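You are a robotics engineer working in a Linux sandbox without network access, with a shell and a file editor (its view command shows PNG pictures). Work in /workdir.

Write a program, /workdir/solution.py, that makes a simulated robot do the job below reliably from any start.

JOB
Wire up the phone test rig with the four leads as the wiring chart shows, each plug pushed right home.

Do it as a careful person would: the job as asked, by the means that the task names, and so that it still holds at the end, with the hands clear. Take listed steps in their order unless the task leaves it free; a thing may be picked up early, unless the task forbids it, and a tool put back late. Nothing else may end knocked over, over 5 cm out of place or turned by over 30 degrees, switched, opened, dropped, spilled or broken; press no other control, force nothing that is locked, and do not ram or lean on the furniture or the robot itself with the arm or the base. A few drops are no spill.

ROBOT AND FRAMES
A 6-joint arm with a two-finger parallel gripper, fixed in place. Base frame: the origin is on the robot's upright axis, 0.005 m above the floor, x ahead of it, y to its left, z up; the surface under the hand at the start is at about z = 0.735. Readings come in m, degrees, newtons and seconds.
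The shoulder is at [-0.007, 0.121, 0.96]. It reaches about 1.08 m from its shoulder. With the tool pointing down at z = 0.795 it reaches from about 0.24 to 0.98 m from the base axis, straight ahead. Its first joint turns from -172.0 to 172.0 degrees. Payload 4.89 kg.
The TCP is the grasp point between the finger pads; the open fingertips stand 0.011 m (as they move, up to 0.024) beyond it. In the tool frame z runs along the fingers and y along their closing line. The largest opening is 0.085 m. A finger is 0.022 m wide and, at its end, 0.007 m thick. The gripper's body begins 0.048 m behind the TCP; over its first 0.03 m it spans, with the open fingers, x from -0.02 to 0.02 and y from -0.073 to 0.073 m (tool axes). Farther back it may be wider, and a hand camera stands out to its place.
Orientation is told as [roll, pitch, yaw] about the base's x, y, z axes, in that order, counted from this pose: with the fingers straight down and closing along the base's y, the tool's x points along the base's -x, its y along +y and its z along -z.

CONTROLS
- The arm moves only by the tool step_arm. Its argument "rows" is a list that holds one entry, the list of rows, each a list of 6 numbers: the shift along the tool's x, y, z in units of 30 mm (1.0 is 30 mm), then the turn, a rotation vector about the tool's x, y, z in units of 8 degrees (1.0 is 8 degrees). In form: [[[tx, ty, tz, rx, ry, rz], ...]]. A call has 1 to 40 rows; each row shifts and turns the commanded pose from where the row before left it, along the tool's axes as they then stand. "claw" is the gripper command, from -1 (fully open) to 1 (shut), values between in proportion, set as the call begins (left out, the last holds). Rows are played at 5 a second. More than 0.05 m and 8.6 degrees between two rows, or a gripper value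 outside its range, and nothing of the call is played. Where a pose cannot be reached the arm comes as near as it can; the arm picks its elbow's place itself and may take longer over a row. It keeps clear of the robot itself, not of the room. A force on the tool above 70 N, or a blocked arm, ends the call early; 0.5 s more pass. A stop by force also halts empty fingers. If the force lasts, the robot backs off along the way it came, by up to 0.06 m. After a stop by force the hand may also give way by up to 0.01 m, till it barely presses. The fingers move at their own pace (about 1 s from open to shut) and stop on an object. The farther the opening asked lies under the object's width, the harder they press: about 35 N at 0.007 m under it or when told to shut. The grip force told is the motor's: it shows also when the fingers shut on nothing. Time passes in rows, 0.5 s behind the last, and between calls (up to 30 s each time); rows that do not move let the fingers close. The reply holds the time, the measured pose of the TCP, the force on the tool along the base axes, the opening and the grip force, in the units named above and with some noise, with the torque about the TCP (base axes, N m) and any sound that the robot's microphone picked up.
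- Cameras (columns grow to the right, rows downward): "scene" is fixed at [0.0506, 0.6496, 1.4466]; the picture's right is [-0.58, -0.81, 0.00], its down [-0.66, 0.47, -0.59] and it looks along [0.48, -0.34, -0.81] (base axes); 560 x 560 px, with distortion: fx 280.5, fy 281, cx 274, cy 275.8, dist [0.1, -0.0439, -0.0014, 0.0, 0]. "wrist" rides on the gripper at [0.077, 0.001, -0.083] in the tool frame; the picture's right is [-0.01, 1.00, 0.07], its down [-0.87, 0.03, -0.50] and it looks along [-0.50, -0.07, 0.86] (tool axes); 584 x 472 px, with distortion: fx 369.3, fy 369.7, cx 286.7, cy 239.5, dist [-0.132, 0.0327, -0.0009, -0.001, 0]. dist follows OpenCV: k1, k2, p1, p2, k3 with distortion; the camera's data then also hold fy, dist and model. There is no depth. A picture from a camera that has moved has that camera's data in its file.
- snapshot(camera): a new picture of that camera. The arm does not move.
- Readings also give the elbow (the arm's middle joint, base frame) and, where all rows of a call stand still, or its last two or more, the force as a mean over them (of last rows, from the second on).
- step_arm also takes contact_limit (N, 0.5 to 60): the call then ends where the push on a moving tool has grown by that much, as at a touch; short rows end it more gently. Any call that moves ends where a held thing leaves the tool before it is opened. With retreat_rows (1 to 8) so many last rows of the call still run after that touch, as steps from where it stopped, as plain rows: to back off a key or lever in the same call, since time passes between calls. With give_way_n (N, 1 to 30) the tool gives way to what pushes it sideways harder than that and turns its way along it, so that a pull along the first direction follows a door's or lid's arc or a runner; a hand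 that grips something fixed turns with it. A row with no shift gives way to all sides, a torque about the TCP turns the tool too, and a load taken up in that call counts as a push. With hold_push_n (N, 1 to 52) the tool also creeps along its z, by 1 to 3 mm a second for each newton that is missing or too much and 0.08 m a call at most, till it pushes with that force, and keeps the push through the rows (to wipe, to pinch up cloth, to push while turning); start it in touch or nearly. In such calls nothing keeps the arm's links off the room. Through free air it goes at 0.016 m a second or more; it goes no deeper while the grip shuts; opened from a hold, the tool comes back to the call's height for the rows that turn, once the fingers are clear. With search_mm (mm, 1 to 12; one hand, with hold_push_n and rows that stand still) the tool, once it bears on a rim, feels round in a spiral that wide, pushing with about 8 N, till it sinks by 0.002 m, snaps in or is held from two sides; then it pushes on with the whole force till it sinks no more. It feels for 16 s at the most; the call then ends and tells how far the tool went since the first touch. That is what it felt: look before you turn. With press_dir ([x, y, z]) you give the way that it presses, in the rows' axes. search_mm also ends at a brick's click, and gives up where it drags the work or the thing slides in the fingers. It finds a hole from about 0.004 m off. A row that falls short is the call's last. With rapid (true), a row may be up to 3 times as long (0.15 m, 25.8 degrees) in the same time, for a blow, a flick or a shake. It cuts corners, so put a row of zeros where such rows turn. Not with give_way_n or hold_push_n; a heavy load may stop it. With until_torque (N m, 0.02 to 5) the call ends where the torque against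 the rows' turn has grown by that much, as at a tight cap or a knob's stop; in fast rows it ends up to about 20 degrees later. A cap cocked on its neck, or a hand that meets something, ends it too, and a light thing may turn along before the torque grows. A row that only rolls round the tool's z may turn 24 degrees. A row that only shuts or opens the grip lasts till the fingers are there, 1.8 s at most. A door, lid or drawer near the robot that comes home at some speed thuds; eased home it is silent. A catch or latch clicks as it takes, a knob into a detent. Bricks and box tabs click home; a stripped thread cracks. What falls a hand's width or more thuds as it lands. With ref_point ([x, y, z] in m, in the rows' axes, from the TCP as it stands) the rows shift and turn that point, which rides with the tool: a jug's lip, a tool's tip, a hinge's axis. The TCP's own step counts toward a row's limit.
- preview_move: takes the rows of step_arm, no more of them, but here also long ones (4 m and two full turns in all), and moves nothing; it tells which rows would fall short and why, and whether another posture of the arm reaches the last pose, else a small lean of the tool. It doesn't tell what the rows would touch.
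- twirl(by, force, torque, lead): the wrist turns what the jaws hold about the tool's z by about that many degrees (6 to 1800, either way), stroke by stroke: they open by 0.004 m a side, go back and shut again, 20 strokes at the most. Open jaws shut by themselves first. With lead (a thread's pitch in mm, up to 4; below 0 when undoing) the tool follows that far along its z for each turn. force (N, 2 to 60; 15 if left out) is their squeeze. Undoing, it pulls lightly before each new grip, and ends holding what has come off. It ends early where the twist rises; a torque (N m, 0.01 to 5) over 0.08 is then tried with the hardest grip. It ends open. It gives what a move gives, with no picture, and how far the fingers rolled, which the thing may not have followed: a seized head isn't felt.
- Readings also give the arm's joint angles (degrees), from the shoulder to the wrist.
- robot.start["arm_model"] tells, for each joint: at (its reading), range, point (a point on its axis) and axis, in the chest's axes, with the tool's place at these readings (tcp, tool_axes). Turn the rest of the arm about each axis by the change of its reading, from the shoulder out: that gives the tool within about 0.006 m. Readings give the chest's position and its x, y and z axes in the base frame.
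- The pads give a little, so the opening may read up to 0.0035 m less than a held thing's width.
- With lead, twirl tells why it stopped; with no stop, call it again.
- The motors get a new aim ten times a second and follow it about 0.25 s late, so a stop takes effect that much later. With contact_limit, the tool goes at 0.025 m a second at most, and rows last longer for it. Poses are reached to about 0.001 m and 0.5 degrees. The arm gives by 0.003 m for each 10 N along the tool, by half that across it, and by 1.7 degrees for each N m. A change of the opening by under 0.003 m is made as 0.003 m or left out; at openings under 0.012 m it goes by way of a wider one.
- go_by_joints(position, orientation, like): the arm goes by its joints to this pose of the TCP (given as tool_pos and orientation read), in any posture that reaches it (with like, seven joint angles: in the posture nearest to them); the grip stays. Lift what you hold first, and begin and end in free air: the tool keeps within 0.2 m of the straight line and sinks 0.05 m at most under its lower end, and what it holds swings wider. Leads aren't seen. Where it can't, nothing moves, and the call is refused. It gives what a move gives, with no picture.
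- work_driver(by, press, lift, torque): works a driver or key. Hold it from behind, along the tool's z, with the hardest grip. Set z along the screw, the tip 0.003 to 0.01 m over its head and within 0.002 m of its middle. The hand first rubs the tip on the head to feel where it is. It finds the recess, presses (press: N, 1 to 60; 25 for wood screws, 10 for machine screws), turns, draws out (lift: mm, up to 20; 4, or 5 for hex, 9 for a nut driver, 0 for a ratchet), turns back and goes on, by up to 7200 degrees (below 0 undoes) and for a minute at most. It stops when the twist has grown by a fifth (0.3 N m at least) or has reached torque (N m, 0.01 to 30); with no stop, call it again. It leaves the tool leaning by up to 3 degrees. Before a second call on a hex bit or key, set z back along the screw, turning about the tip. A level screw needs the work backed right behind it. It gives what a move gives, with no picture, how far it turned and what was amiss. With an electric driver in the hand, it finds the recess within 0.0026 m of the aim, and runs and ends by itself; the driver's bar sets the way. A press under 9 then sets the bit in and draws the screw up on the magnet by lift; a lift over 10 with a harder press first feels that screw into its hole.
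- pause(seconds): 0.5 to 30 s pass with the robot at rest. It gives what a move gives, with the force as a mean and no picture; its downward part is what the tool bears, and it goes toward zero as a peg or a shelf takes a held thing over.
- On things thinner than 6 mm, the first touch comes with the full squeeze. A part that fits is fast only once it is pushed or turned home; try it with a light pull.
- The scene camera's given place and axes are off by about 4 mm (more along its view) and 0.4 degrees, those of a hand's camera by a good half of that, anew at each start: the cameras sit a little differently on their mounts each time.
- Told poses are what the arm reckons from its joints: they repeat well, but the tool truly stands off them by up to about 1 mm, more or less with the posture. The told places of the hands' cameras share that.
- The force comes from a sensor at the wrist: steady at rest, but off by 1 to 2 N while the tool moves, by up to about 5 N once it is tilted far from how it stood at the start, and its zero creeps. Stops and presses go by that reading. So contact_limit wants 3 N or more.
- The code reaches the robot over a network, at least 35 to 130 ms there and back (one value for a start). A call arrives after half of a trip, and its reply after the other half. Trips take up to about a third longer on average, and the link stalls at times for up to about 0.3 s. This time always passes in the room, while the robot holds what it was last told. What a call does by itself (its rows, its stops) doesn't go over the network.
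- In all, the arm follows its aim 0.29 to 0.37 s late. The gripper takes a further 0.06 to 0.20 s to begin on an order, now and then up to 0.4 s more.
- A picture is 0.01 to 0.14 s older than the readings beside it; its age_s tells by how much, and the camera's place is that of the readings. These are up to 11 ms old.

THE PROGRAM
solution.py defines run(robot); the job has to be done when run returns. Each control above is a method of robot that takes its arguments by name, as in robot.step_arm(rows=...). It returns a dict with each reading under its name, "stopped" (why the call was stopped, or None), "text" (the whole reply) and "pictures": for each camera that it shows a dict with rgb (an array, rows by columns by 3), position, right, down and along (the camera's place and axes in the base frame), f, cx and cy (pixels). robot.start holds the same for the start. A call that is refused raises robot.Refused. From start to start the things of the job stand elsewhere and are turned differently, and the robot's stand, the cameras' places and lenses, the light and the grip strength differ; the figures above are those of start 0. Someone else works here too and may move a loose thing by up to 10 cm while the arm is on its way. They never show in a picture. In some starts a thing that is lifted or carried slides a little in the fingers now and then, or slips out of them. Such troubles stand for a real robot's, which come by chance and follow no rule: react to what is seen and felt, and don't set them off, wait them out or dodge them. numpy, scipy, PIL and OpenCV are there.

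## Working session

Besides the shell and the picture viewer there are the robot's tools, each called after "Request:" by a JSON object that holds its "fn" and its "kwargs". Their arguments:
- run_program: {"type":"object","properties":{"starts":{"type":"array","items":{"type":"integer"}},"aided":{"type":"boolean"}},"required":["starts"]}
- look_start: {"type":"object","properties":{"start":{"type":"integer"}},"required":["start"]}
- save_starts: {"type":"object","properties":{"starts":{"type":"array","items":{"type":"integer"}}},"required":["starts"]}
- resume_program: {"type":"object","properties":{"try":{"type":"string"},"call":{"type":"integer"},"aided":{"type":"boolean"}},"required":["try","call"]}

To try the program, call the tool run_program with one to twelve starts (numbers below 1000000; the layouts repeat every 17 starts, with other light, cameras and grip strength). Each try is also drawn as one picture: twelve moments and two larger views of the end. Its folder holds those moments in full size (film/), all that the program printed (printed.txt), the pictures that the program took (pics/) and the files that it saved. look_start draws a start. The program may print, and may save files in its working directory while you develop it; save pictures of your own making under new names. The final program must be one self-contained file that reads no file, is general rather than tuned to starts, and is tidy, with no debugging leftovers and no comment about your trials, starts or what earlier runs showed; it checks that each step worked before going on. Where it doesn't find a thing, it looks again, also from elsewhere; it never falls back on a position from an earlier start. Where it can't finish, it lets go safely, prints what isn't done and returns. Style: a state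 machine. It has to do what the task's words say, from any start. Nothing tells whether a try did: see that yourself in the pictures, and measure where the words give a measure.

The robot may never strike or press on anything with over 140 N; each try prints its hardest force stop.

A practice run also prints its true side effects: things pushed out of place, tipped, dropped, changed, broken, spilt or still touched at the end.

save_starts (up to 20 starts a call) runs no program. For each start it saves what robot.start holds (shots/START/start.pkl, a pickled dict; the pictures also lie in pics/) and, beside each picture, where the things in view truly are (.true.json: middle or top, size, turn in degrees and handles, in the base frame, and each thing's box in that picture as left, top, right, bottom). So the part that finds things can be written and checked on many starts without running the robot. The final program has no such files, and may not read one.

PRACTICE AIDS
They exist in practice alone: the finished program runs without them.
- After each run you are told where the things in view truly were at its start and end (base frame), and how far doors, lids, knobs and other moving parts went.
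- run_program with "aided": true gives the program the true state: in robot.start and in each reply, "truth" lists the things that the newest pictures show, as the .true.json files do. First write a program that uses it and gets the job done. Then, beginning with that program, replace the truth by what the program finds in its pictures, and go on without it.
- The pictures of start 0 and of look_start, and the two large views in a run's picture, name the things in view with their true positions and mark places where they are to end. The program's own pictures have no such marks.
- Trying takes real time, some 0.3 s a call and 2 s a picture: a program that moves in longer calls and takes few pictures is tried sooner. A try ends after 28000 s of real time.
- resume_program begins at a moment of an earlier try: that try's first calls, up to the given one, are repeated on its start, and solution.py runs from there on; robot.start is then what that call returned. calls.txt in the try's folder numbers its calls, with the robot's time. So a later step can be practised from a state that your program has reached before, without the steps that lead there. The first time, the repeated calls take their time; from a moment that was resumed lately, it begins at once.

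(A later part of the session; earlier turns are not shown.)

```bash
cd /workdir && cat src/a_core.py
```

```text
"""Wires up the phone test rig: four leads, eight plugs, each pushed home.

Lengths are in metres and angles in degrees. The rig frame has its origin on the
table under the supply's socket, u along the row of boxes, v into them and w up.
"""
import functools
from collections import Counter, namedtuple

import cv2
import numpy as np
from scipy import ndimage, optimize
from scipy.spatial import ConvexHull
from scipy.spatial.transform import Rotation

UP = np.array([0.0, 0.0, 1.0])
FINGERS_DOWN = np.diag([-1.0, 1.0, -1.0])
ROUGH_TABLE_Z = 0.735
FULL_OPENING = 0.085
FINGER_REACH = 0.0243      # nearly shut fingertips beyond the TCP
FINGER_HALF_WIDTH = 0.011
ELBOW_LIMIT = ((20, 40), (-33, -13))      # first joint, and the least second joint that clears the robot's mast
FELL_SHORT = "out of reach, approached as far as the arm can"


# ---------------------------------------------------------------- geometry

def unit(heading):
    return np.array([np.cos(np.radians(heading)), np.sin(np.radians(heading)), 0.0])


def heading_of(vector):
    return float(np.degrees(np.arctan2(vector[1], vector[0])))


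def wrap(angle):
    return (angle + 180.0) % 360.0 - 180.0


def turn(heading, pitch=0.0, roll=0.0):
    """Axes whose x points along the heading, raised by the pitch, and rolled about it."""
    ch, cp, cr = np.cos(np.radians([heading, pitch, roll]))
    sh, sp, sr = np.sin(np.radians([heading, pitch, roll]))
    return np.array([[ch * cp, -sh * cr - ch * sp * sr, sh * sr - ch * sp * cr],
                     [sh * cp, ch * cr - sh * sp * sr, -ch * sr - sh * sp * cr],
                     [sp, cp * sr, cp * cr]])


def box_corners(low, high):
    return np.array([[x, y, z] for x in (low[0], high[0])
                     for y in (low[1], high[1]) for z in (low[2], high[2])], float)


def nearest_to_rays(origins, directions):
    """The point nearest to all the rays, and its distance from each."""
    directions = directions / np.linalg.norm(directions, axis=1, keepdims=True)
    across = np.eye(3) - directions[:, :, None] * directions[:, None, :]
    point = np.linalg.lstsq(across.sum(0), np.einsum("nij,nj->i", across, origins), rcond=None)[0]
    return point, np.linalg.norm(np.einsum("nij,nj->ni", across, point - origins), axis=1)


class Frame:
    """A place with three axes (the columns of `axes`), given in some outer frame."""

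    def __init__(self, origin, axes):
        self.origin = np.array(origin, float)
        self.axes = np.array(axes, float)

    def out(self, points):
        return np.asarray(points, float) @ self.axes.T + self.origin

    def into(self, points):
        return (np.asarray(points, float) - self.origin) @ self.axes

    def inverse(self):
        return Frame(-self.origin @ self.axes, self.axes.T)

    def __matmul__(self, inner):
        return Frame(self.out(inner.origin), self.axes @ inner.axes)

    @property
    def heading(self):
        return heading_of(self.axes[:, 0])

    @property
    def pitch(self):
        return float(np.degrees(np.arcsin(np.clip(self.axes[2, 0], -1, 1))))

    @property
    def roll(self):
        return float(np.degrees(np.arctan2(self.axes[2, 1], self.axes[2, 2])))


class Pose(namedtuple("Pose", "tip heading lean roll", defaults=(0.0, 0.0))):
    """A pose of the hand: the point between the fingertips, the way its camera faces,
    and how far the fingers lean that way from straight down."""

    def tool(self):
        axes = turn(self.heading, self.lean, self.roll) @ FINGERS_DOWN
        return Frame(np.asarray(self.tip) - FINGER_REACH * axes[:, 2], axes)

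    @staticmethod
    def of(tool):
        upright = Frame(tool.origin, tool.axes @ FINGERS_DOWN)
        return Pose(tool.out([0, 0, FINGER_REACH]), upright.heading, upright.pitch, upright.roll)

    def shifted(self, by):
        return self._replace(tip=np.asarray(self.tip) + by)

    def at_height(self, height):
        return self._replace(tip=np.array([self.tip[0], self.tip[1], height]))


# ---------------------------------------------------------------- pictures

class View:
    """A picture with its lens and its camera's frame (x right, y down, z along)."""

    def __init__(self, picture):
        self.rgb = np.asarray(picture["rgb"])
        left, _, right = np.linalg.svd(np.array([picture[k] for k in ("right", "down", "along")], float).T)
        self.told = self.frame = Frame(picture["position"], left @ right)
        self.lens = np.array([[picture["f"], 0, picture["cx"]],
                              [0, picture.get("fy", picture["f"]), picture["cy"]], [0, 0, 1.0]])
        self.distortion = np.array(picture.get("dist", np.zeros(5)), float)
        self.clear = np.ones(self.rgb.shape[:2], np.uint8)      # 0 where the gripper is in the way
        self.tool = self.opening = None

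    def project(self, points):
        local = self.frame.into(points)
        depth = np.maximum(local[..., 2], 1e-3)
        x, y = local[..., 0] / depth, local[..., 1] / depth
        k1, k2, p1, p2, k3 = self.distortion
        r2 = np.minimum(x * x + y * y, 2.0)
        gain = 1 + r2 * (k1 + r2 * (k2 + r2 * k3))
        a, b = np.clip(x, -2, 2), np.clip(y, -2, 2)
        bent = np.stack([x * gain + 2 * p1 * a * b + p2 * (r2 + 2 * a * a),
                         y * gain + 2 * p2 * a * b + p1 * (r2 + 2 * b * b)], -1)
        return np.clip(bent * self.lens[[0, 1], [0, 1]] + self.lens[:2, 2], -9000, 9000)

    def rays(self, pixels):
        pixels = np.asarray(pixels, float)
        flat = cv2.undistortPointsIter(pixels.reshape(-1, 1, 2), self.lens, self.distortion,
                                       None, None, (3, 20, 1e-8)).reshape(-1, 2)
        return (np.c_[flat, np.ones(len(flat))] @ self.frame.axes.T).reshape(pixels.shape[:-1] + (3,))

    def at_height(self, pixels, height):
        rays = self.rays(pixels)
        return self.frame.origin + rays * ((height - self.frame.origin[2]) / rays[..., 2:])

    def silhouette(self, solids, margin=0):
        """A mask of the picture where the convex solids (sets of points) show."""
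        mask = np.zeros(self.rgb.shape[:2], np.uint8)
        for solid in solids:
            if self.frame.into(solid)[:, 2].max() > 0.01:
                cv2.fillConvexPoly(mask, cv2.convexHull(np.rint(self.project(solid)).astype(np.int32)), 1)
        return grow(mask, margin)


def disc(radius):
    return cv2.getStructuringElement(cv2.MORPH_ELLIPSE, (2 * radius + 1, 2 * radius + 1))


def grow(mask, radius):
    return cv2.dilate(mask.astype(np.uint8), disc(radius)) > 0


def blur(image, sigma):
    return cv2.GaussianBlur(image.astype(np.float32), (0, 0), sigma)


def sample(image, pixels, outside=0.0):
    """The image's values at pixels (any shape, then column and row), interpolated."""
    pixels = np.asarray(pixels, np.float32)
    count = pixels.size // 2
    padded = np.zeros(((count // 1024 + 1) * 1024, 2), np.float32)
    padded[:count] = pixels.reshape(-1, 2)
    values = cv2.remap(np.asarray(image, np.float32), padded.reshape(-1, 1024, 2), None,
                       cv2.INTER_LINEAR, borderValue=(outside,) * 3)
    return values.reshape((-1,) + image.shape[2:])[:count].reshape(pixels.shape[:-1] + image.shape[2:])


def tones(rgb):
    """Log brightness, red against green and yellow against blue: light only shifts them."""
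    mix = np.array([[1 / 3, 1.0, 0.5], [1 / 3, -1.0, 0.5], [1 / 3, 0.0, -1.0]], np.float32)
    return np.log(np.asarray(rgb, np.float32) + 12.0) @ mix


# ---------------------------------------------------------------- the robot

def gripper_solids(opening):
    """Convex pieces of the fingers, their links and the palm, in the tool frame."""
    def link(half_width, *corners):
        return np.array([[x, y, z] for x in (-half_width, half_width) for y, z in corners])

    pad = opening / 2
    swing = np.arcsin((pad - 0.0057) / 0.0575)
    knuckle = -0.0775 + 0.0575 * np.cos(swing)
    end = knuckle + 0.0445
    crank_y = 0.0306 + 0.0318 * np.cos(0.57 - swing)
    crank_z = -0.0835 + 0.0318 * np.sin(0.57 - swing)
    side = [link(0.011, (pad, end), (pad + 0.0075, end), (pad, end - 0.038), (pad + 0.0075, end - 0.038)),
            link(0.008, (pad, end - 0.004), (pad + 0.012, end - 0.004), (pad, knuckle), (pad + 0.017, knuckle)),
            link(0.0135, (pad + 0.001, knuckle + 0.008), (pad + 0.016, knuckle + 0.008),
                 (pad + 0.032, knuckle - 0.002), (pad + 0.03, knuckle - 0.013), (pad + 0.001, knuckle - 0.006)),
            link(0.0135, (pad + 0.018, knuckle - 0.009), (pad + 0.032, knuckle - 0.002),
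                 (crank_y + 0.008, crank_z + 0.003), (crank_y + 0.004, crank_z - 0.008), (crank_y - 0.009, crank_z)),
            link(0.0195, (pad + 0.001, knuckle + 0.005), (pad + 0.014, knuckle + 0.005),
                 (0.006, -0.078), (0.021, -0.082)),
            link(0.011, (crank_y, crank_z + 0.007), (crank_y, crank_z - 0.008), (0.025, -0.072), (0.03, -0.093))]
    palm = np.vstack([link(0.02, (-0.02, -0.062), (0.02, -0.062)), link(0.031, (-0.04, -0.075), (0.04, -0.075)),
                      link(0.038, (-0.043, -0.12), (0.043, -0.12))])
    return side + [piece * [1, -1, 1] for piece in side] + [palm]


class Stopped(Exception):
    """A move through free air ended early."""


class Arm:
    """Moves the hand and takes its pictures. Poses are given in the frame `world`."""

    def __init__(self, robot):
        self.robot = robot
        self.reply = robot.start
        self.sounds = ""
        self.world = Frame(np.zeros(3), np.eye(3))
        self.aim = self.measured()
        self.mount_error = Frame(np.zeros(3), np.eye(3))
        self.mount = self.aim.inverse() @ View(robot.start["pictures"]["wrist"]).frame
        model = robot.start["arm_model"]
        joints = np.array(model["point"]) + robot.start["chest position"]
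        across, outward = np.array(model["axis"][1]), -np.array(model["axis"][5])
        in_plane = joints - np.outer((joints - joints[0]) @ across, across)
        wrist = joints[5] + outward * ((joints[6] - joints[5]) @ outward)
        self.shoulder = in_plane[1]
        self.side_offset = (wrist - joints[0]) @ across
        self.upper_arm = np.linalg.norm(in_plane[3] - in_plane[1])
        self.forearm = np.linalg.norm(in_plane[4] - in_plane[3])
        self.wrist_link = np.linalg.norm(wrist - joints[5])
        self.hand_length = np.linalg.norm(np.array(model["tcp"]) + robot.start["chest position"] - wrist)

    def measured(self):
        axes = Rotation.from_euler("xyz", self.reply["orientation"], degrees=True).as_matrix()
        return Frame(self.reply["tool_pos"], axes @ FINGERS_DOWN)

    @property
    def tool(self):
        return self.world.inverse() @ self.measured()

    @property
    def pose(self):
        return Pose.of(self.world.inverse() @ self.aim)

    @property
    def force(self):
        return np.array(self.reply.get("mean force", self.reply["force"])) @ self.world.axes

    @property
    def torque(self):
        return np.array(self.reply["wrist_torque"]) @ self.world.axes

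    @property
    def gap(self):
        return self.reply["gripper_width"]

    def heard(self, sound):
        """Whether this sound was made since it was last asked for."""
        made, self.sounds = sound in self.sounds, self.sounds.replace(sound, "")
        return made

    def outward(self, point):
        """The heading from the shoulder to a point."""
        return heading_of(np.asarray(point) - self.world.into(self.shoulder))

    def posture(self, pose):
        """The arm's spare reach at a pose, the last joint's angle and points on the wrist's links."""
        tool = pose.tool()
        along = tool.axes[:, 2]
        shoulder = self.world.into(self.shoulder)
        wrist = tool.origin - self.hand_length * along
        radius = max(np.linalg.norm((wrist - shoulder)[:2]), self.side_offset)
        across = unit(heading_of(wrist - shoulder) - np.degrees(np.arcsin(self.side_offset / radius)) + 90)
        outward = np.cross(along, across)
        outward /= np.linalg.norm(outward)
        bend = wrist - self.wrist_link * outward
        forearm_end = bend - self.side_offset * across
        span = np.linalg.norm(forearm_end - shoulder)
        twist = np.degrees(np.arctan2(tool.axes[:, 1] @ outward, -tool.axes[:, 0] @ outward))
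        fold = np.clip((self.upper_arm ** 2 + span ** 2 - self.forearm ** 2) / (2 * self.upper_arm * span), -1, 1)
        shoulder_angle = np.degrees(np.arccos((forearm_end - shoulder)[2] / span) - np.arccos(fold))
        elbow_room = shoulder_angle - np.interp(wrap(heading_of(across) - 90 + self.world.heading), *ELBOW_LIMIT)
        spare = min(self.upper_arm + self.forearm - 0.006 - span, span - 0.17, radius - 0.25, 0.007 * elbow_room)
        links = np.array([wrist + 0.11 * along, wrist + 0.055 * along, wrist, (wrist + bend) / 2, bend,
                          (bend + forearm_end) / 2, forearm_end])
        return spare, twist, links

    def reaches(self, pose):
        spare, twist, _ = self.posture(pose)
        return spare > 0 and abs(twist) < 168

    def within_reach(self, pose):
        """The pose, drawn level towards the middle of the arm's range as far as it needs."""
        for _ in range(60):
            if self.posture(pose)[0] > 0:
                break
            step = 0.005 * unit(self.outward(pose.tip))
            pose = max(pose.shifted(step), pose.shifted(-step), key=lambda nearby: self.posture(nearby)[0])
        return pose

    def between(self, start, goal, step, swing=7.5):
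        """Poses from one pose to the next, turning the way round that the last joint allows."""
        first = self.outward(start.tip) - 11
        last = first + wrap(self.outward(goal.tip) - 11 - first)
        begin = np.array([*start.tip, first + wrap(start.heading - first), start.lean, start.roll])
        change = np.array([*goal.tip, last + wrap(goal.heading - last), goal.lean, goal.roll]) - begin
        count = int(np.ceil(max(np.linalg.norm(change[:3]) / step - 1e-6,
                                np.hypot(abs(change[3]) + abs(change[5]), change[4]) / swing, 1)))
        states = begin + change * np.arange(1, count + 1)[:, None] / count
        return [Pose(state[:3], *state[3:]) for state in states]

    def way(self, *goals, step=0.035):
        """Poses along a way through the goals, bent where it would leave the arm's range."""
        poses = [self.pose]
        for goal in goals:
            poses += self.between(poses[-1], self.within_reach(goal), step)
        return [self.within_reach(pose) for pose in poses[1:]]

    def travel(self, *goals, step=0.035, **options):
        """Goes through free air; if something ends the move early, goes back and raises Stopped."""
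        start, way = self.pose, self.way(*goals, step=step)
        if not self.move(*way, **options):
            reason, here = self.reply["stopped"] or FELL_SHORT, self.pose
            reached = np.argmin([np.linalg.norm(pose.tip - here.tip) for pose in way])
            self.move(*way[:reached][::-1], start)
            raise Stopped(reason)
        self.trim_aim()

    def move(self, *goals, step=0.04, rest=0, opening=None, **options):
        """Goes straight through the poses; returns False if the move was stopped on the way."""
        if opening is not None:
            options["claw"] = float(1 - 2 * opening / FULL_OPENING)
        poses = [self.pose]
        for goal in goals:
            poses += self.between(poses[-1], goal, step)
        aims = [self.world @ pose.tool() for pose in poses + poses[-1:] * rest]
        for first in range(0, len(aims) - 1, 40):
            batch = aims[first:first + 41]
            steps = [before.inverse() @ after for before, after in zip(batch, batch[1:])]
            rows = [(np.r_[s.origin / 0.03, Rotation.from_matrix(s.axes).as_rotvec(degrees=True) / 8]).tolist()
                    for s in steps]
            self.reply = self.robot.step_arm(rows=[rows], **options)
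            self.sounds += str(self.reply.get("heard") or "")
            self.aim = batch[-1]
            if self.reply["stopped"] or FELL_SHORT in self.reply:
                self.aim = self.measured()
                return False
        return True

    def trim_aim(self):
        """The reckoned aim drifts from the robot's: in free air, this draws it back to the readings."""
        error = self.aim.inverse() @ self.measured()
        part_turn = Rotation.from_rotvec(0.3 * Rotation.from_matrix(error.axes).as_rotvec())
        self.aim = self.aim @ Frame(0.4 * error.origin, part_turn.as_matrix())

    def grip(self, opening):
        self.move(rest=1, opening=opening)

    def lowest_point(self):
        return self.tool.out(np.vstack(gripper_solids(self.gap)))[:, 2].min()

    def feel_down(self, depth):
        """Lowers the fingers till they touch; returns the height of what they touch, or None."""
        if self.move(self.pose.shifted(-depth * UP), step=0.0012, contact_limit=4):
            return None
        self.move(self.pose.shifted(-0.001 * UP), rest=1)
        return self.lowest_point()

    def look(self):
        return self.wrist_view(self.robot.snapshot(camera="wrist")["pictures"]["wrist"])

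    def wrist_view(self, picture):
        view = self.place(View(picture))
        view.opening = self.gap
        view.clear = ~view.silhouette([view.tool.out(solid) for solid in gripper_solids(self.gap)], 9)
        return view

    def place(self, view):
        """Sets a view of the hand's camera into the frame `world`."""
        told = self.world.inverse() @ view.told
        view.tool, view.frame = told @ self.mount.inverse(), told @ self.mount_error
        return view

    def scene_view(self, picture=None):
        view = View(picture or self.robot.snapshot(camera="scene")["pictures"]["scene"])
        view.frame = self.world.inverse() @ view.told
        return view
```

```bash
cd /workdir && cat src/f_room.py
```

```text
# ---------------------------------------------------------------- room for the hand

CAMERA_SOLID = box_corners((0.03, -0.025, -0.125), (0.105, 0.025, -0.075))
COLLAR_SOLID = np.array([0.055 * unit(angle) + z * UP for angle in range(0, 360, 30) for z in (-0.081, -0.15)])
WRIST_RADIUS = 0.06
CARRY_OPENING = 0.03
SNAG_FORCE = 10.0


@functools.lru_cache(None)
def hand_points(millimetres):
    """Points all over the gripper and its camera, in the tool frame, at an opening."""
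    solids = gripper_solids(millimetres / 1000) + [CAMERA_SOLID, COLLAR_SOLID]
    shares = np.array([(a, b, 8 - a - b) for a in range(9) for b in range(9 - a)]) / 8
    points = np.vstack([(shares @ solid[ConvexHull(solid).simplices]).reshape(-1, 3) for solid in solids])
    return np.vstack([*solids, points[np.unique(np.rint(points / 0.007), axis=0, return_index=True)[1]]])


class Room:
    """Knows the things that stand on the table, as convex solids, and takes the hand round them."""

    def __init__(self, arm):
        self.arm = arm
        self.solids, self.faces = {}, {}
        self.tried = []            # poses of past grasps: a thing that still lies there wasn't got
        self.raised = set()        # colours of the leads that stand out of a socket, over the table
        for index, box in enumerate(RIG_BOXES + RIG_FEET):
            self.put(("rig", index), box_corners(*box))

    def put(self, name, solid):
        self.solids[name] = solid
        self.faces[name] = np.unique(ConvexHull(solid).equations.round(6), axis=0)

    def remove(self, name):
        self.solids.pop(name, None)
        self.faces.pop(name, None)

    def distance(self, points):
        return np.min([(points @ faces[:, :3].T + faces[:, 3]).max(-1) for faces in self.faces.values()], axis=0)

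    def clearance(self, pose, opening):
        hand = pose.tool().out(hand_points(round(1000 * opening)))
        return min(self.distance(hand).min(), self.distance(self.arm.posture(pose)[2][1:]).min() - WRIST_RADIUS)

    def is_clear(self, goals, opening):
        """Whether the way through the goals keeps off things, at least as well as its ends do."""
        poses = self.arm.way(*goals, step=0.015)
        margin = min(0.012, *(self.clearance(pose, opening) - 0.002 for pose in (self.arm.pose, poses[-1])))
        return all(self.clearance(pose, opening) > margin for pose in poses)

    def route(self, *goals, height=0.0, opening=None):
        """A clear way: up to at least the height, along above the goals, and down to the last."""
        opening = max(self.arm.gap, opening or 0)
        for level in (height, 0.07, 0.1, 0.13, 0.17, 0.22, 0.31):
            raised = [pose.at_height(max(pose.tip[2], level, height)) for pose in (self.arm.pose, *goals)]
            if self.is_clear([*raised, goals[-1]], opening):
                break
        return [*raised, goals[-1]]

    def go(self, goal, opening=None, step=0.03):
        self.arm.travel(*self.route(goal, opening=opening), step=step, opening=opening)

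    def drag(self, *goals, height):
        """Goes with a lead in the hand, and stops if the lead catches on something."""
        self.arm.travel(*self.route(*goals, height=height), step=0.015, contact_limit=SNAG_FORCE)

    def sight(self, view):
        return Sight(view, self.solids.values())

    def viewpoint(self, frame, heading, tilt, distance):
        """The free pose, nearest to the one asked for, from which the camera sees a plug's place."""
        camera = self.arm.mount
        ray = camera.axes @ [0, -np.sin(np.radians(10)), np.cos(np.radians(10))]
        ends = frame.out([[-0.025, 0, 0], [0.02, 0, 0], [0, -0.015, 0], [0, 0.015, 0]])
        choices = [(abs(swing) / 60 + abs(more_tilt) / 20 + farther / 0.06, swing, more_tilt, farther)
                   for swing in range(-150, 181, 30) for more_tilt in (-15, 0, 15, 30)
                   for farther in (0, 0.04, 0.09, 0.15, 0.22)]
        for _, swing, more_tilt, farther in sorted(choices):
            pose = Pose(np.zeros(3), heading + swing, tilt + more_tilt - 20)
            pose = pose.shifted(frame.origin - pose.tool().out(camera.origin + (distance + farther) * ray))
            sight_lines = np.linspace(ends, np.tile(pose.tool().out(camera.origin), (len(ends), 1)), 40)[3:]
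            if (pose.tip[2] > 0.04 and self.arm.reaches(pose) and self.distance(sight_lines).min() > 0.002
                    and self.clearance(pose, CARRY_OPENING) > 0.012):
                return pose
        return None


# ---------------------------------------------------------------- where to take hold

GRIP_SETBACK = 0.003       # the fingertips hold a plug this far behind its middle
PLUG_LEANS, PINCH_LEANS = (14, 18, 11, 22, 26, 30), (0, 10, -10, 20, 30)
FINGER_THICKNESS = 0.007
LEAST_PLAY, MOST_PLAY = 0.0015, 0.006

Grasp = namedtuple("Grasp", "pose opening cost")
Pinch = namedtuple("Pinch", "grasp behind turned")


def strip_across(frame, offsets):
    """Points beside a frame, as far along it as a finger is wide: one row for each offset."""
    places = np.stack(np.meshgrid(np.arange(-0.011, 0.0111, 0.001), offsets, [0]), -1)[:, :, 0]
    return frame.origin + places @ turn(frame.heading).T


def side_room(sights, frame, half_width):
    """How much bare table lies left and right of a thing, where the fingers would come down."""
    offsets = np.arange(0.003, 0.022, 0.001)
    room = []
    for side in (1, -1):
        points = strip_across(frame, side * (half_width + offsets))
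        black_less_shadows = ndimage.minimum_filter(clutter_at(sights, points, ["black"]), 3)
        clutter = np.maximum(black_less_shadows, clutter_at(sights, points, ["white", "orange", "green"]))
        taken = ndimage.uniform_filter(clutter, 3).max(1) > 0.55
        room.append(offsets[taken.argmax()] if taken.any() else offsets[-1])
    return np.array(room)


def cable_above(sights, points, colours):
    """Whether the sights agree that one of these leads runs through the air above each of the points."""
    columns = (points * [1, 1, 0])[..., None, :] + np.arange(0.012, SOCKET_HEIGHT + 0.003, 0.002)[:, None] * UP
    sums, counts = np.zeros((len(colours),) + columns.shape[:-1]), 0
    for sight in sights:
        pixels, weight = sight.weigh(columns)
        counts = counts + (weight > 0)
        for total, colour in zip(sums, colours):
            total += (weight > 0) * sample(sight.likeness[colour], pixels)
    return (sums > 0.75 * counts).any(axis=(0, -1))


def overhang(sights, frame, half_width, colours):
    """How surely (0 to 1) the fingers would meet one of these leads on their way down to a thing."""
    points = strip_across(frame, np.arange(-half_width - 0.014, half_width + 0.0141, 0.002))[:, ::2]
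    return ramp(cable_above(sights, points, colours).sum(), 4, 16)


def plan_grasp(room, sights, colour, frame, width, leans):
    """The grasp across a piece of a lead that lies along the frame's x, or None if the hand can't get there."""
    spare = side_room(sights, frame, width / 2) - FINGER_THICKNESS
    crowding = np.interp(spare, [-0.001, 0.0, 0.003, 0.008], [15, 5, 1, 0]).sum()
    crowding += 16 * overhang(sights, frame, width / 2, room.raised - {colour})
    for left, right in (np.clip(spare / 2, LEAST_PLAY, MOST_PLAY), (LEAST_PLAY, LEAST_PLAY)):
        for rank, lean in enumerate(np.add(leans, frame.pitch)):
            middle, up = frame.out([0, (left - right) / 2, 0]), frame.axes[:, 2]
            height = 0.001 + FINGER_HALF_WIDTH * abs(np.sin(np.radians(lean)))
            pose, opening = Pose(middle + up * (height - middle[2]) / up[2], frame.heading, lean), width + left + right
            if all(room.arm.reaches(p) and room.clearance(p, opening) > 0.002 for p in (pose, pose.shifted(0.03 * UP))):
                misses = sum(np.linalg.norm(old.tip - pose.tip) < 0.012 and abs(wrap(old.heading - pose.heading)) < 30
                             for old in room.tried)
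                return Grasp(pose, opening, crowding + 0.2 * rank + 6 * misses)
    return None


def plug_axis(plug, behind):
    """A frame on the plug's axis, this far behind its middle, without the plug's roll."""
    return Frame(plug.frame.out([-behind, 0, 0]), turn(plug.frame.heading, 0 if plug.lies_flat else plug.frame.pitch))


def plug_grasp(room, sights, plug):
    """The grasp from which a loose plug can be pushed in, or None."""
    return plan_grasp(room, sights, plug.colour, plug_axis(plug, GRIP_SETBACK), plug.kind.width, PLUG_LEANS)


def plan_pinch(room, sights, plug):
    """Where else to take a plug or its cable: the grasp, how far behind the plug, and the hand's turn against it."""
    frames = trace_cable(sights, plug, 0.15)[1:]
    across = np.arange(-0.008, 0.0081, 0.001)
    breadths = [likeness_at(sights, plug.colour, strip_across(frame, across))[0].sum(0).max() for frame in frames]
    places = [(Frame(plug.frame.origin, turn(plug.frame.heading)), plug.kind.width, 0.0, 0.0)]
    for index, (frame, breadth) in enumerate(zip(frames, breadths), 2):
        doubling = max(breadth - min(np.percentile(breadths, 20), 6) - 1, 0)      # where two strands run together
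        places.append((frame, 2 * CABLE_RADIUS + 0.001, BODY_HALF + SLEEVE_LENGTH + index * TRACE_STEP, 3 * doubling))
    pinches = []
    for frame, width, behind, cost in places:
        for turned in (0, 180):
            facing = frame @ Frame(np.zeros(3), turn(turned))
            grasp = plan_grasp(room, sights, plug.colour, facing, width, PINCH_LEANS)
            if grasp:
                total = grasp.cost + cost + 30 * behind + turned / 180
                pinches.append(Pinch(grasp._replace(cost=total), behind, turned))
    return min(pinches, key=lambda pinch: pinch.grasp.cost, default=None)


def crowding_at(room, sights, spots, colours):
    """How near these leads and the fixed things come to each of the spots: 0 where a plug could lie free."""
    lines = [np.arange(values.min() - 0.055, values.max() + 0.055, 0.003) for values in spots.T[:2]]
    points = np.stack(np.meshgrid(*lines, [CABLE_RADIUS]), -1).reshape(-1, 3)
    taken = (clutter_at(sights, points, colours) > 0.5) | (room.distance(points) < 0)
    taken |= cable_above(sights, points, room.raised & set(colours))
    return ramp(np.linalg.norm(spots[:, None, :2] - points[taken, :2], axis=-1).min(1, initial=1.0), 0.055, 0.0)


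def laying_curve(end, side, sweep):
    """Poses that let a hanging lead down in a U, its free plug first, on one side of the held one."""
    radius = 0.045
    leg = (LEAD_LENGTH - np.pi * radius) / 2
    poses = []
    for along in np.arange(LEAD_LENGTH - 0.055, 0, -0.0075):
        angle = np.clip((along - leg) / radius, 0, np.pi)
        back = min(along, leg) + radius * np.sin(angle) - max(along - leg - np.pi * radius, 0)
        rise = np.interp(along, [0, 0.05, 0.215, 0.315], [0.02, 0.03, 0.225, 0.31])
        poses.append(Pose(end.tip + [side * radius * (1 - np.cos(angle)), -back, rise],
                          90 + side * sweep * angle / np.pi, end.lean))
    return poses
```

```bash
cd /workdir && cat src/h_job.py
```

```text
# ---------------------------------------------------------------- the job

OVERVIEW = Pose(np.array([0.21, -0.16, 0.29]), 90, 8)
CHART_VIEWS = [Pose(np.array(tip), heading, 36) for tip, heading in (
    ((0.06, -0.08, 0.33), 80), ((0.36, -0.08, 0.33), 100), ((0.21, 0.0, 0.33), 90), ((0.0, 0.0, 0.33), 90))]
SOCKET_VIEWS = [Pose(np.array([u, -0.06, 0.05]), heading, lean) for u, heading, lean in (
    (0.38, 90, 30), (0.34, 115, 25), (0.28, 65, 25), (0.22, 90, 36),
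    (0.22, 90, 12), (0.14, 115, 25), (0.08, 65, 25), (0.035, 90, 30))]
FRONT_VIEW = Pose(np.array([0.21, -0.11, 0.31]), 90, -8)
ROUND_VIEWS = [Pose(np.array([u, v, 0.32]), heading, lean) for u, v, heading, lean in (
    (-0.15, -0.04, 90, -6), (0.0, 0.12, 0, 0), (0.44, 0.11, 180, 0), (0.56, -0.05, 90, -3))]
CARRY_HEIGHT, HANGING_HEIGHT = 0.07, 0.49
SEAT_PLAY = 0.001          # a plug that is home seems to stand off by less than this
LATCH_PLAY = 0.0025        # one that stands off by more has left its catch
MOST_TRIES, MOST_PRESSES, MOST_STEPS = 20, 4, 600

Plan = namedtuple("Plan", "cost lead plug grasp pinch hanging")


class Lead:
    """One row of the chart, and what is known of that lead."""

    def __init__(self, colour, sockets):
        self.colour = colour
        self.sockets = [SOCKETS[name] for name in sockets]
        self.empty = list(self.sockets)
        self.loose = []
        self.tries = 0
        self.fumbles = 0           # tries at the second plug
        self.restarts = 0

    @property
    def is_begun(self):
        return len(self.empty) == 1

    def other(self, plug):
        return next((other for other in self.loose if other is not plug), None)

    def partner(self, socket):
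        return self.sockets[socket is self.sockets[0]]

    def side(self, socket):
        """1 if the lead's other socket is to the right of this one, else -1."""
        return np.sign(self.partner(socket).u - socket.u)

    def passes(self, socket):
        """Whether this lead has to be carried past a socket on the way to its own."""
        return any((plug.frame.origin[0] - socket.u) * (self.sockets[0].u - socket.u) < 0 for plug in self.loose)

    def socket_for(self, plug):
        """The socket that takes this plug; of two alike, the one that leaves the lead uncrossed."""
        fitting = [socket for socket in self.empty if socket.kind == plug.kind]
        other = self.other(plug)
        return fitting[-1 if other and plug.frame.into(other.frame.origin)[1] > 0 else 0]


def behind_rig(point):
    return bool(point[1] > 0.05 and RIG_BOXES[0][0][0] < point[0] < RIG_BOXES[-1][1][0])


class Job:
    """The state machine: each state is a method that returns the next one."""

    def __init__(self, robot):
        self.arm = Arm(robot)
        self.room = Room(self.arm)
        self.places = {}           # of the sockets, by name
        self.finger_view, self.socket_views = None, []
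        self.leads = []
        self.sights = []           # of the table since it was last touched
        self.inspected, self.false_places = [], []
        self.surveys = 0
        self.presses = Counter()   # how often the plug in each socket was taken again and pressed on
        self.plan = self.hold = self.socket = None
        self.gripping = False

    @property
    def lead(self):
        """The lead that is being worked on."""
        return next(lead for lead in self.leads if self.socket in lead.sockets)

    def run(self):
        state = self.find_rig
        for _ in range(MOST_STEPS):
            try:
                state = state()
            except (Stopped, self.arm.robot.Refused):
                state = self.recover if self.leads else None
            if state is None:
                break
        self.report()

    # ---- learning the place

    def find_rig(self):
        """Finds the rig in the first pictures, or else by looking around, and confirms it from above."""
        arm = self.arm
        base, first = arm.world, arm.pose.at_height(max(arm.pose.tip[2], ROUGH_TABLE_Z + 0.3))
        for bearing in (None, 0, 45, -45):
            if bearing is not None:
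                arm.world = base
                arm.travel(first, Pose(0.55 * unit(bearing), bearing, 10).at_height(first.tip[2] + 0.05))
            rig, score = find_rig([arm.look(), arm.scene_view()])
            if score > 0.55:
                arm.world = rig
                arm.travel(arm.pose.at_height(0.3), OVERVIEW, opening=FULL_OPENING)
                view = arm.look()
                rig, score = Likeness(rig_looks(), [view]).refine(base)
                if score > 0.65:
                    arm.world = arm.world @ rig
                    self.sights = [self.room.sight(arm.place(view))]
                    return self.feel_table
        arm.world = base
        print("The rig wasn't found.")
        return None

    def feel_table(self):
        """Finds the table's height by touching a bare spot of it."""
        arm = self.arm
        spots = np.array([[u, -0.09, 0] for u in (0.2, 0.16, 0.24, 0.12, 0.28, 0.08, 0.32)])
        spot = spots[crowding_at(self.room, self.sights, spots, EDGE_CHANNELS).argmin()]
        arm.travel(Pose(spot + 0.03 * UP, 90), opening=0.024, rest=1)
        self.finger_view = arm.look()
        height = arm.feel_down(0.06)
        if height is None:
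            print("The table wasn't felt.")
            return None
        arm.world = arm.world @ Frame(height * UP, np.eye(3))
        arm.travel(arm.pose.at_height(0.06), step=0.015)
        return self.measure_sockets

    def measure_sockets(self):
        """Looks at the sockets from close by, and fits the rig and the camera's mounting to them."""
        arm = self.arm
        for may_lack, shift in enumerate(([0, 0, 0], [0.015, -0.01, 0.01], [-0.015, -0.02, 0], [0, 0.01, 0])):
            self.socket_views, seen = [], 0
            for pose in SOCKET_VIEWS:
                arm.travel(pose.shifted(shift), opening=FULL_OPENING, rest=1)
                self.socket_views.append(arm.look())
            for _ in range(3):
                fit = fit_sockets([arm.place(view) for view in self.socket_views], arm.place(self.finger_view))
                if fit:
                    rig, mount_error, self.places, seen = fit
                    arm.world, arm.mount_error = arm.world @ rig, arm.mount_error @ mount_error
            if seen >= len(SOCKETS) - may_lack:      # one that doesn't show is placed by its neighbours
                return self.read_chart
        print("The sockets weren't found.")
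        return None

    def read_chart(self):
        """Reads the wiring off the chart, from two places or more."""
        views = []
        for pose in CHART_VIEWS:
            self.room.go(pose, step=0.04)
            views.insert(0, self.arm.look())
            chart = len(views) > 1 and find_chart(views)
            wiring = chart and read_wiring(views, chart, self.socket_views)
            if wiring:
                self.room.put("chart", chart.solid())
                self.leads, self.sights = [Lead(*row) for row in wiring], []
                return self.survey
        print("The chart couldn't be read.")
        return None

    # ---- choosing a plug

    def waiting(self):
        """The leads to look for next: one that is half plugged in comes before the others."""
        leads = [lead for lead in self.leads if lead.empty and lead.tries < MOST_TRIES]
        return [lead for lead in leads if lead.is_begun and lead.tries < MOST_TRIES // 2] or leads

    def survey(self):
        """Looks round the table till the loose plugs show clearly."""
        leads = self.waiting()
        if self.arm.heard("pop") or not leads:
            return self.check_all
        again = bool(self.sights)
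        last_seen = [plug.frame.origin[0] for lead in leads for plug in lead.loose]
        way_round = -1 if last_seen and min(last_seen) > RIG_MIDDLE[0] else 1
        shift = 0.03 * unit(137 * self.surveys) * again
        self.surveys += 1
        self.inspected = []
        poses = [FRONT_VIEW] + ROUND_VIEWS[::way_round]
        for pose in poses:
            self.room.go(pose.shifted(shift), opening=FULL_OPENING, step=0.04)
            self.sights.append(self.room.sight(self.arm.look()))
            for lead in leads:
                lead.loose = find_plugs(self.sights, lead.colour, [socket.kind for socket in lead.empty],
                                        pose is poses[-1], self.false_places)
            if not again and all(sum(plug.score > 0.7 for plug in lead.loose) == len(lead.empty) for lead in leads):
                break
        return self.choose

    def is_hemmed_in(self, lead, socket):
        """Whether a lead that is begun at this socket would come to lie against one that is plugged in."""
        filled = [end.u for other in self.leads for end in other.sockets if end not in other.empty]
        return not lead.is_begun and any(0 < (u - socket.u) * lead.side(socket) < 0.16 for u in filled)

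    def plans_for(self, lead, plug):
        """Ways to take a plug: straight to its socket, or else first to a free spot."""
        room, sights = self.room, self.sights
        cable = [frame.origin for end in lead.loose for frame in trace_cable(sights, end, LEAD_LENGTH / 2)]
        cable += [end.frame.origin for end in lead.loose]
        others = [other for other in self.leads if other is not lead and other.empty]
        covered = any((clutter_at(sights, np.array(cable), [other.colour]) > 0.6).any() for other in others)
        in_the_way = any(other.passes(socket) for other in others for socket in lead.sockets)
        cost = 6 * covered + 3 * in_the_way + 10 * max(0.65 - plug.score, 0) + lead.tries
        grasp = plug_grasp(room, sights, plug)
        if grasp:
            other, socket = lead.other(plug), lead.socket_for(plug)
            trails = other and (other.frame.origin[0] - socket.u) * lead.side(socket) > 0
            drags_well = trails and plug_grasp(room, sights, other) and not any(map(behind_rig, cable))
            hanging = not (lead.is_begun or drags_well)
            distance = abs(plug.frame.origin[0] - RIG_MIDDLE[0]) + plug.frame.origin[1]
            tipping = plug.is_rolled * (5 if lead.is_begun else 16)
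            effort = grasp.cost + 2 * hanging + 5 * distance + tipping + 3 * self.is_hemmed_in(lead, socket)
            yield Plan(cost + effort, lead, plug, grasp, None, hanging)
        pinch = (not grasp or grasp.cost > 5) and plan_pinch(room, sights, plug)
        if pinch:
            yield Plan(cost + 9 + pinch.grasp.cost, lead, plug, None, pinch, False)

    def choose(self):
        """Picks the easiest plug; a half plugged lead whose other end gives too much trouble is begun anew."""
        leads = self.waiting()
        plans = [plan for lead in leads for plug in lead.loose for plan in self.plans_for(lead, plug)]
        self.plan = plan = min(plans, key=lambda plan: plan.cost, default=None)
        if plan and not any(plug is plan.plug for plug in self.inspected):
            return self.inspect
        for lead in [plan.lead] if plan else leads:
            trouble = (plan.cost - lead.tries if plan else 12) + 4 * lead.fumbles
            lead.tries += 1 if plan else 2
            lead.fumbles += 1
            if lead.is_begun and trouble > 15:
                self.socket = lead.partner(lead.empty[0])
                return self.unplug
        if plan is None:
            self.sights = self.sights[-1:]
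            return self.survey
        self.socket = plan.lead.socket_for(plan.plug)
        return self.take_plug if plan.grasp else self.shift_plug

    def inspect(self):
        """Looks at the chosen plug from close by; it may have been moved, or be no plug at all."""
        lead, plug = self.plan.lead, self.plan.plug
        sights = []
        for swing, tilt, distance in ((35, 25, 0.18), (0, 0, 0.19)):
            pose = self.room.viewpoint(plug.frame, plug.frame.heading + swing, tilt, distance)
            if pose is not None:
                self.room.go(pose, opening=CARRY_OPENING)
                sights.append(self.room.sight(self.arm.look()))
        seen = sights and look_again(sights, plug)
        if not seen:
            lead.tries += 1
            self.false_places.append(plug.frame.origin)
            self.sights = sights
            return self.survey
        self.sights += sights
        lead.loose = [seen if other is plug else other for other in lead.loose]
        self.inspected.append(seen)
        return self.choose

    # ---- handling

    def close_on(self, grasp):
        """Lowers the fingers to just above the table and shuts them; False if they land on something or get nothing."""
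        arm = self.arm
        self.room.tried.append(grasp.pose)
        arm.travel(grasp.pose.shifted(0.013 * UP), step=0.008, rest=1, opening=grasp.opening)
        height = arm.feel_down(0.02)
        if height is not None and height < 2 * CABLE_RADIUS:
            arm.move(grasp.pose.at_height(Pose.of(arm.tool).tip[2] + 0.0008))
            arm.grip(0)
            self.gripping = arm.gap > 0.0006
        return self.gripping

    def let_go(self, opening):
        """Opens the fingers and lifts them clear."""
        self.arm.grip(opening)
        self.gripping, self.sights = False, []
        self.arm.travel(self.arm.pose.shifted(0.04 * UP), step=0.012)
        self.arm.travel(self.arm.pose.at_height(max(0.16, self.arm.pose.tip[2])))

    def take_plug(self):
        """Takes the chosen plug off the table, after a last look from right above it."""
        arm, plug, grasp = self.arm, self.plan.plug, self.plan.grasp
        self.room.go(grasp.pose.shifted(0.03 * UP), opening=grasp.opening, step=0.02)
        sight = self.room.sight(arm.look())
        there = refit([self.sights[-1], sight], plug)
        shift = (there.frame.origin - plug.frame.origin) * [1, 1, 0]
        unmoved = refit([sight], there).score > 0.5 * plug.score and np.linalg.norm(shift) < 0.005
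        if unmoved and self.close_on(grasp._replace(pose=grasp.pose.shifted(shift))):
            self.hold = Hold(arm, there)
            if self.hold.is_firm:
                return self.carry_hanging if self.plan.hanging else self.carry
            if self.hold.is_rolled:
                return self.put_down
        self.let_go(grasp.opening)
        return self.survey

    def carry_hanging(self):
        """Lifts the whole lead over the boxes and lays it down in front of its sockets."""
        arm, lead = self.arm, self.lead
        side = lead.side(self.socket) * (-1 if lead.restarts == 2 else 1)      # upside down, it bends the other way
        spots = np.array([[self.socket.u + side * 0.1 + shift, -0.1, 0.003] for shift in np.arange(-0.1, 0.101, 0.01)])
        costs = self.crowding(spots) + 2 * np.abs(spots[:, 0] - spots[:, 0].mean())
        end = self.hold.pose_at(np.array([spots[costs.argmin(), 0] - side * 0.12, 0, SOCKET_HEIGHT]), -0.045)
        for sweep in range(130, 0, -15):
            curve = laying_curve(end, side, sweep)
            lifted, over = (pose.at_height(HANGING_HEIGHT)._replace(lean=pose.lean + 20)
                            for pose in (arm.pose, curve[0]))
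            if all(abs(arm.posture(pose)[1]) < 160 for pose in [over, *curve]):
                break
        arm.travel(arm.pose.at_height(0.2), lifted, step=0.025, contact_limit=SNAG_FORCE)
        arm.travel(over, step=0.025)
        arm.travel(curve[0].shifted(0.04 * UP), step=0.02, rest=12)
        arm.travel(*curve)
        return self.carry

    def crowding(self, spots):
        """How near the other leads and the fixed things come to each of the spots."""
        others = [lead.colour for lead in self.leads if lead is not self.lead]
        return crowding_at(self.room, self.sights, spots, others)

    def landings(self, stretched):
        """Places in front of the rig where the held plug might be laid: u, v, heading and a cost for each.

        A half plugged lead lies best in a U towards its empty socket. Drawn out, a lead loses its kinks and twist.
        """
        lead, here = self.lead, self.arm.pose.tip[0]
        anchor, side = lead.partner(self.socket).u, -lead.side(self.socket)
        if stretched:
            tail = [anchor, -0.036, 0] if lead.is_begun else (lead.other(self.plan.plug) or self.plan.plug).frame.origin
            ways = np.array([(u, v, 0) for u in np.arange(-0.2, 0.61, 0.01) for v in (-0.11, -0.14, -0.17)]) - tail
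            return [(*(tail + way)[:2], heading_of(way), 5 * abs(length - 0.3) + 2 * (way[0] * (here - tail[0]) < 0))
                    for way, length in zip(ways, np.linalg.norm(ways, axis=1))
                    if 0.24 < length < (0.3 if lead.is_begun else 1.0)]
        if not lead.is_begun:
            return [(u, v, 90, 2 * abs(u - here) - 3 * v) for u in np.arange(-0.13, 0.54, 0.01) for v in (-0.09, -0.12)]
        return [(anchor + gap, v, 90 - 330 * gap, 2 * abs(anchor + gap - self.socket.u) - 3 * v)
                for gap in side * np.arange(0.045, 0.19, 0.01) for v in (-0.09, -0.12)]

    def landing(self, hand, stretched=False):
        """The pose that lays the held plug where it can be taken well; `hand` is the hand's pose in its frame."""
        places = np.array(self.landings(stretched))
        spots = np.c_[places[:, :2], np.full(len(places), 0.003)]
        choices = [(cost + abs(swing) / 150, spot, heading + swing) for swing in range(-75, 76, 25)
                   for cost, spot, heading in zip(places[:, 3] + self.crowding(spots), spots, places[:, 2])]
        for _, spot, heading in sorted(choices, key=lambda choice: choice[0]):
            pose = hand._replace(tip=spot + turn(heading) @ hand.tip, heading=heading + hand.heading).at_height(0.006)
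            takings = [Pose(spot, heading + swing, PLUG_LEANS[0]) for swing in (-25, 25)]
            if all(self.arm.reaches(p) and self.room.clearance(p, CARRY_OPENING) > 0.005
                   for p in [pose, pose.at_height(CARRY_HEIGHT), *takings]):
                return pose
        return Pose(min(choices, key=lambda choice: choice[0])[1], 90).at_height(0.006)

    def way_round_rig(self):
        """The poses that take the hand from beside or behind the boxes round the nearer end to their front."""
        u, v, _ = self.arm.pose.tip
        wide = RIG_MIDDLE[0] + np.sign(u - RIG_MIDDLE[0]) * max(abs(u - RIG_MIDDLE[0]), 0.31)
        corners = [(wide, max(v, 0.16))] * behind_rig((u, v)) + [(wide, -0.11)]
        beside = v > -0.06 and abs(u - RIG_MIDDLE[0]) > 0.25 or behind_rig((u, v))
        return [self.arm.pose._replace(tip=np.array([*corner, 0])) for corner in corners if beside]

    def carry(self):
        """Takes the plug low round the rig's corner to its socket, and sees how it sits in the fingers."""
        arm, hold, place = self.arm, self.hold, self.places[self.socket.name]
        arm.travel(arm.pose.at_height(max(arm.pose.tip[2], 0.03)), step=0.01)
        self.room.drag(*self.way_round_rig(), hold.pose_at(place, -0.095), hold.backdrop_pose(place),
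                       height=CARRY_HEIGHT)
        hold.look()
        return self.insert if self.can_insert() and "pop" not in arm.sounds else self.put_down

    def can_insert(self):
        hold = self.hold
        most_of_the_way = hold.pose_at(self.places[self.socket.name], hold.kind.pin_length - 0.002)
        boxes = Room(self.arm)
        return hold.is_firm and 5 < hold.hand.lean < 36 and boxes.clearance(most_of_the_way, self.arm.gap) > 0

    def put_down(self):
        """Lays what is held on a free spot, to take it anew; a plug that is on edge is tipped the way it leant."""
        arm, rolled, roll = self.arm, bool(self.plan and self.hold and self.hold.is_rolled), 0
        if rolled:
            leant = np.sin(np.radians(2 * self.plan.plug.frame.roll))
            roll = -50 * (np.sign(leant) if abs(leant) > 0.3 else (-1) ** self.lead.tries)
        end = self.landing(Pose(np.zeros(3), 0, PLUG_LEANS[0], roll), stretched=rolled).at_height(0.04)
        slack = 0.07 * (rolled and self.lead.is_begun)
        self.room.drag(*self.way_round_rig(), end.shifted(-slack * unit(end.heading)), height=0.055)
        if not arm.move(end, step=0.003, contact_limit=4):
            arm.move(arm.pose.shifted(-0.02 * unit(end.heading)), step=0.005)
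        arm.feel_down(0.05)
        arm.move(arm.pose.shifted((0.006 if rolled else 0.002) * UP), step=0.004)
        self.let_go(0.026)
        return self.survey

    def insert(self):
        self.presses[self.socket] = 0
        if not self.hold.insert(self.places[self.socket.name]):
            return self.put_down
        self.leave_socket()
        return self.accept if self.hold.snapped else self.check_seat

    def leave_socket(self):
        self.arm.grip(self.socket.kind.width + 0.006)
        self.arm.move(self.arm.pose.shifted([0, -0.006, 0.016]), step=0.005)
        self.arm.travel(self.arm.pose.shifted([0, -0.03, 0.03]), step=0.015)
        self.let_go(CARRY_OPENING)

    def accept(self):
        """Notes that the socket is filled."""
        lead, place, half = self.lead, self.places[self.socket.name], self.socket.kind.width / 2
        lead.empty, lead.fumbles = [socket for socket in lead.empty if socket is not self.socket], 0
        self.room.put(self.socket.name, place + box_corners((-half, -0.04, -0.006), (half, 0, 0.006)))
        self.room.raised.add(lead.colour)
        return self.survey

    def note_empty(self):
        self.lead.empty = [socket for socket in self.lead.sockets if socket is self.socket or socket in self.lead.empty]
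        self.room.remove(self.socket.name)

    def seat_gap(self):
        """How far the plug in the socket stands off it, as seen from above; None if none is there."""
        socket, boxes = self.socket, Room(self.arm)
        home = seat_frame(self.places[socket.name])
        for pose in filter(None, (boxes.viewpoint(home, 90, tilt, 0.19) for tilt in (8, 20))):
            self.room.go(pose, opening=CARRY_OPENING)
            view = self.arm.look()
            shown = view.clear & ~view.silhouette(boxes.solids.values() if socket.face_brightness < 0.3 else [])
            fits = [fit_plug([view], [shown], self.lead.colour, socket.kind, home, SEATED_SPREAD,
                             np.array([x, -askew / 3, 0, 0, 0, askew]))
                    for x, askew in ((0, 0), (-1, 0), (-2, 0), (0, -4), (0, 4))]
            frame, agreement = max(fits, key=lambda fit: fit[1])
            if agreement > 0.45:
                shoulders = frame.out([[BODY_HALF, side * socket.kind.width / 2, 0] for side in (-1, 1)])
                return BODY_HALF - home.into(shoulders)[:, 0].min()
        return None

    def sits_home(self, gap):
        """Whether the plug counts as home; a small gap that pressing doesn't close is put down to the camera."""
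        presses, snapped = self.presses[self.socket], self.socket not in self.lead.empty
        if gap is None:
            return False
        return gap < min(SEAT_PLAY * (1 + presses), LATCH_PLAY) if snapped else gap < SEAT_PLAY and presses > 1

    def take_in_socket(self, gap, setback=GRIP_SETBACK):
        """Shuts the fingers on the plug that stands this far off its socket; False if they get nothing."""
        arm, kind = self.arm, self.socket.kind
        plug = Plug(self.lead.colour, kind, seat_frame(self.places[self.socket.name], gap), 1.0)
        pose = Pose(plug.frame.out([-setback, 0, -0.003]), 90, 17)
        self.room.go(pose.shifted([0, -0.006, 0.03]), opening=kind.width + 0.005, step=0.02)
        arm.travel(pose, step=0.004, rest=1)
        arm.grip(0)
        self.hold = Hold(arm, plug)
        return arm.gap > CABLE_RADIUS

    def check_seat(self):
        """Looks whether the plug is home; if it hasn't snapped in or stands off, takes it again and presses it on."""
        gap, lead, presses = self.seat_gap(), self.lead, self.presses[self.socket]
        if self.sits_home(gap):
            return self.accept
        if gap is None or gap > LATCH_PLAY:
            self.note_empty()
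            lead.tries += 1
        if gap is None or lead.tries > MOST_TRIES and self.socket in lead.empty:
            self.sights = []
            return self.survey
        if presses >= MOST_PRESSES:
            return self.unplug
        self.presses[self.socket] += 1
        behind = BODY_HALF + FINGER_HALF_WIDTH + 0.001      # from here the fingers can't slide along the plug
        if self.take_in_socket(gap, behind if presses == 2 else GRIP_SETBACK):
            self.hold.push(HARD_PUSH if self.socket in lead.empty else SEATING_PUSH)
        self.leave_socket()
        return self.accept if self.hold.snapped else self.check_seat

    def unplug(self):
        """Pulls a plug out again; a lead that is then free is let hang straight and laid down anew."""
        gap = self.seat_gap()
        self.note_empty()
        self.plan, self.lead.tries = None, self.lead.tries + 1
        if gap is None:
            self.sights = []
            return self.survey
        pulled = self.take_in_socket(gap) and self.arm.move(self.arm.pose.shifted([0, -0.035, 0]), step=0.001)
        self.arm.heard("pop")
        self.gripping = pulled and self.hold.is_firm
        if not self.gripping:
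            self.leave_socket()
            return self.check_seat
        self.lead.restarts += 1
        return self.put_down if self.lead.is_begun else self.carry_hanging

    def shift_plug(self):
        """Pinches a plug that can't be taken properly where it lies, or its cable, and lays it on a free spot."""
        arm, lead, (grasp, behind, turned) = self.arm, self.lead, self.plan.pinch
        self.room.go(grasp.pose.shifted(0.03 * UP), opening=grasp.opening, step=0.02)
        self.hold = None
        if self.close_on(grasp):
            sprang_back = lead.is_begun and lead.fumbles > 1
            end = self.landing(Pose(np.array([-behind, 0, 0]), turned, grasp.pose.lean / 2), stretched=sprang_back)
            lift = 0.3 * behind * unit(end.heading - turned) + max(0.02, 0.5 * behind) * UP
            parting = end.shifted([0.05 * lead.side(self.socket) * (not lead.is_begun), 0, 0.008])
            self.room.drag(*self.way_round_rig(), parting.shifted(lift), height=0.03)
            arm.travel(parting, end.at_height(parting.tip[2]), end, step=0.008)
        self.let_go(grasp.opening)
        return self.survey

    def recover(self):
        """After a move that was stopped: sets down what is still held, and looks at everything anew."""
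        if self.gripping and self.arm.gap > 0.0006:
            self.gripping = False
            return self.put_down
        self.let_go(CARRY_OPENING)
        return self.survey

    # ---- the end

    def check_all(self):
        """Looks at every plug once more: work on the others may have pulled one out."""
        for lead in self.leads:
            for self.socket in lead.sockets:
                if self.socket not in lead.empty and not self.sits_home(self.seat_gap()):
                    return self.check_seat
        return self.survey if self.waiting() else self.clear_hand

    def clear_hand(self):
        self.room.go(OVERVIEW, opening=CARRY_OPENING)
        return None

    def report(self):
        """Tells what is left undone."""
        if not self.leads:
            print("Not done: no lead is plugged in.")
        for lead in self.leads:
            for socket in lead.empty:
                print(f"Not done: the {lead.colour} lead isn't home in {socket.name}.")


def run(robot):
    Job(robot).run()
```

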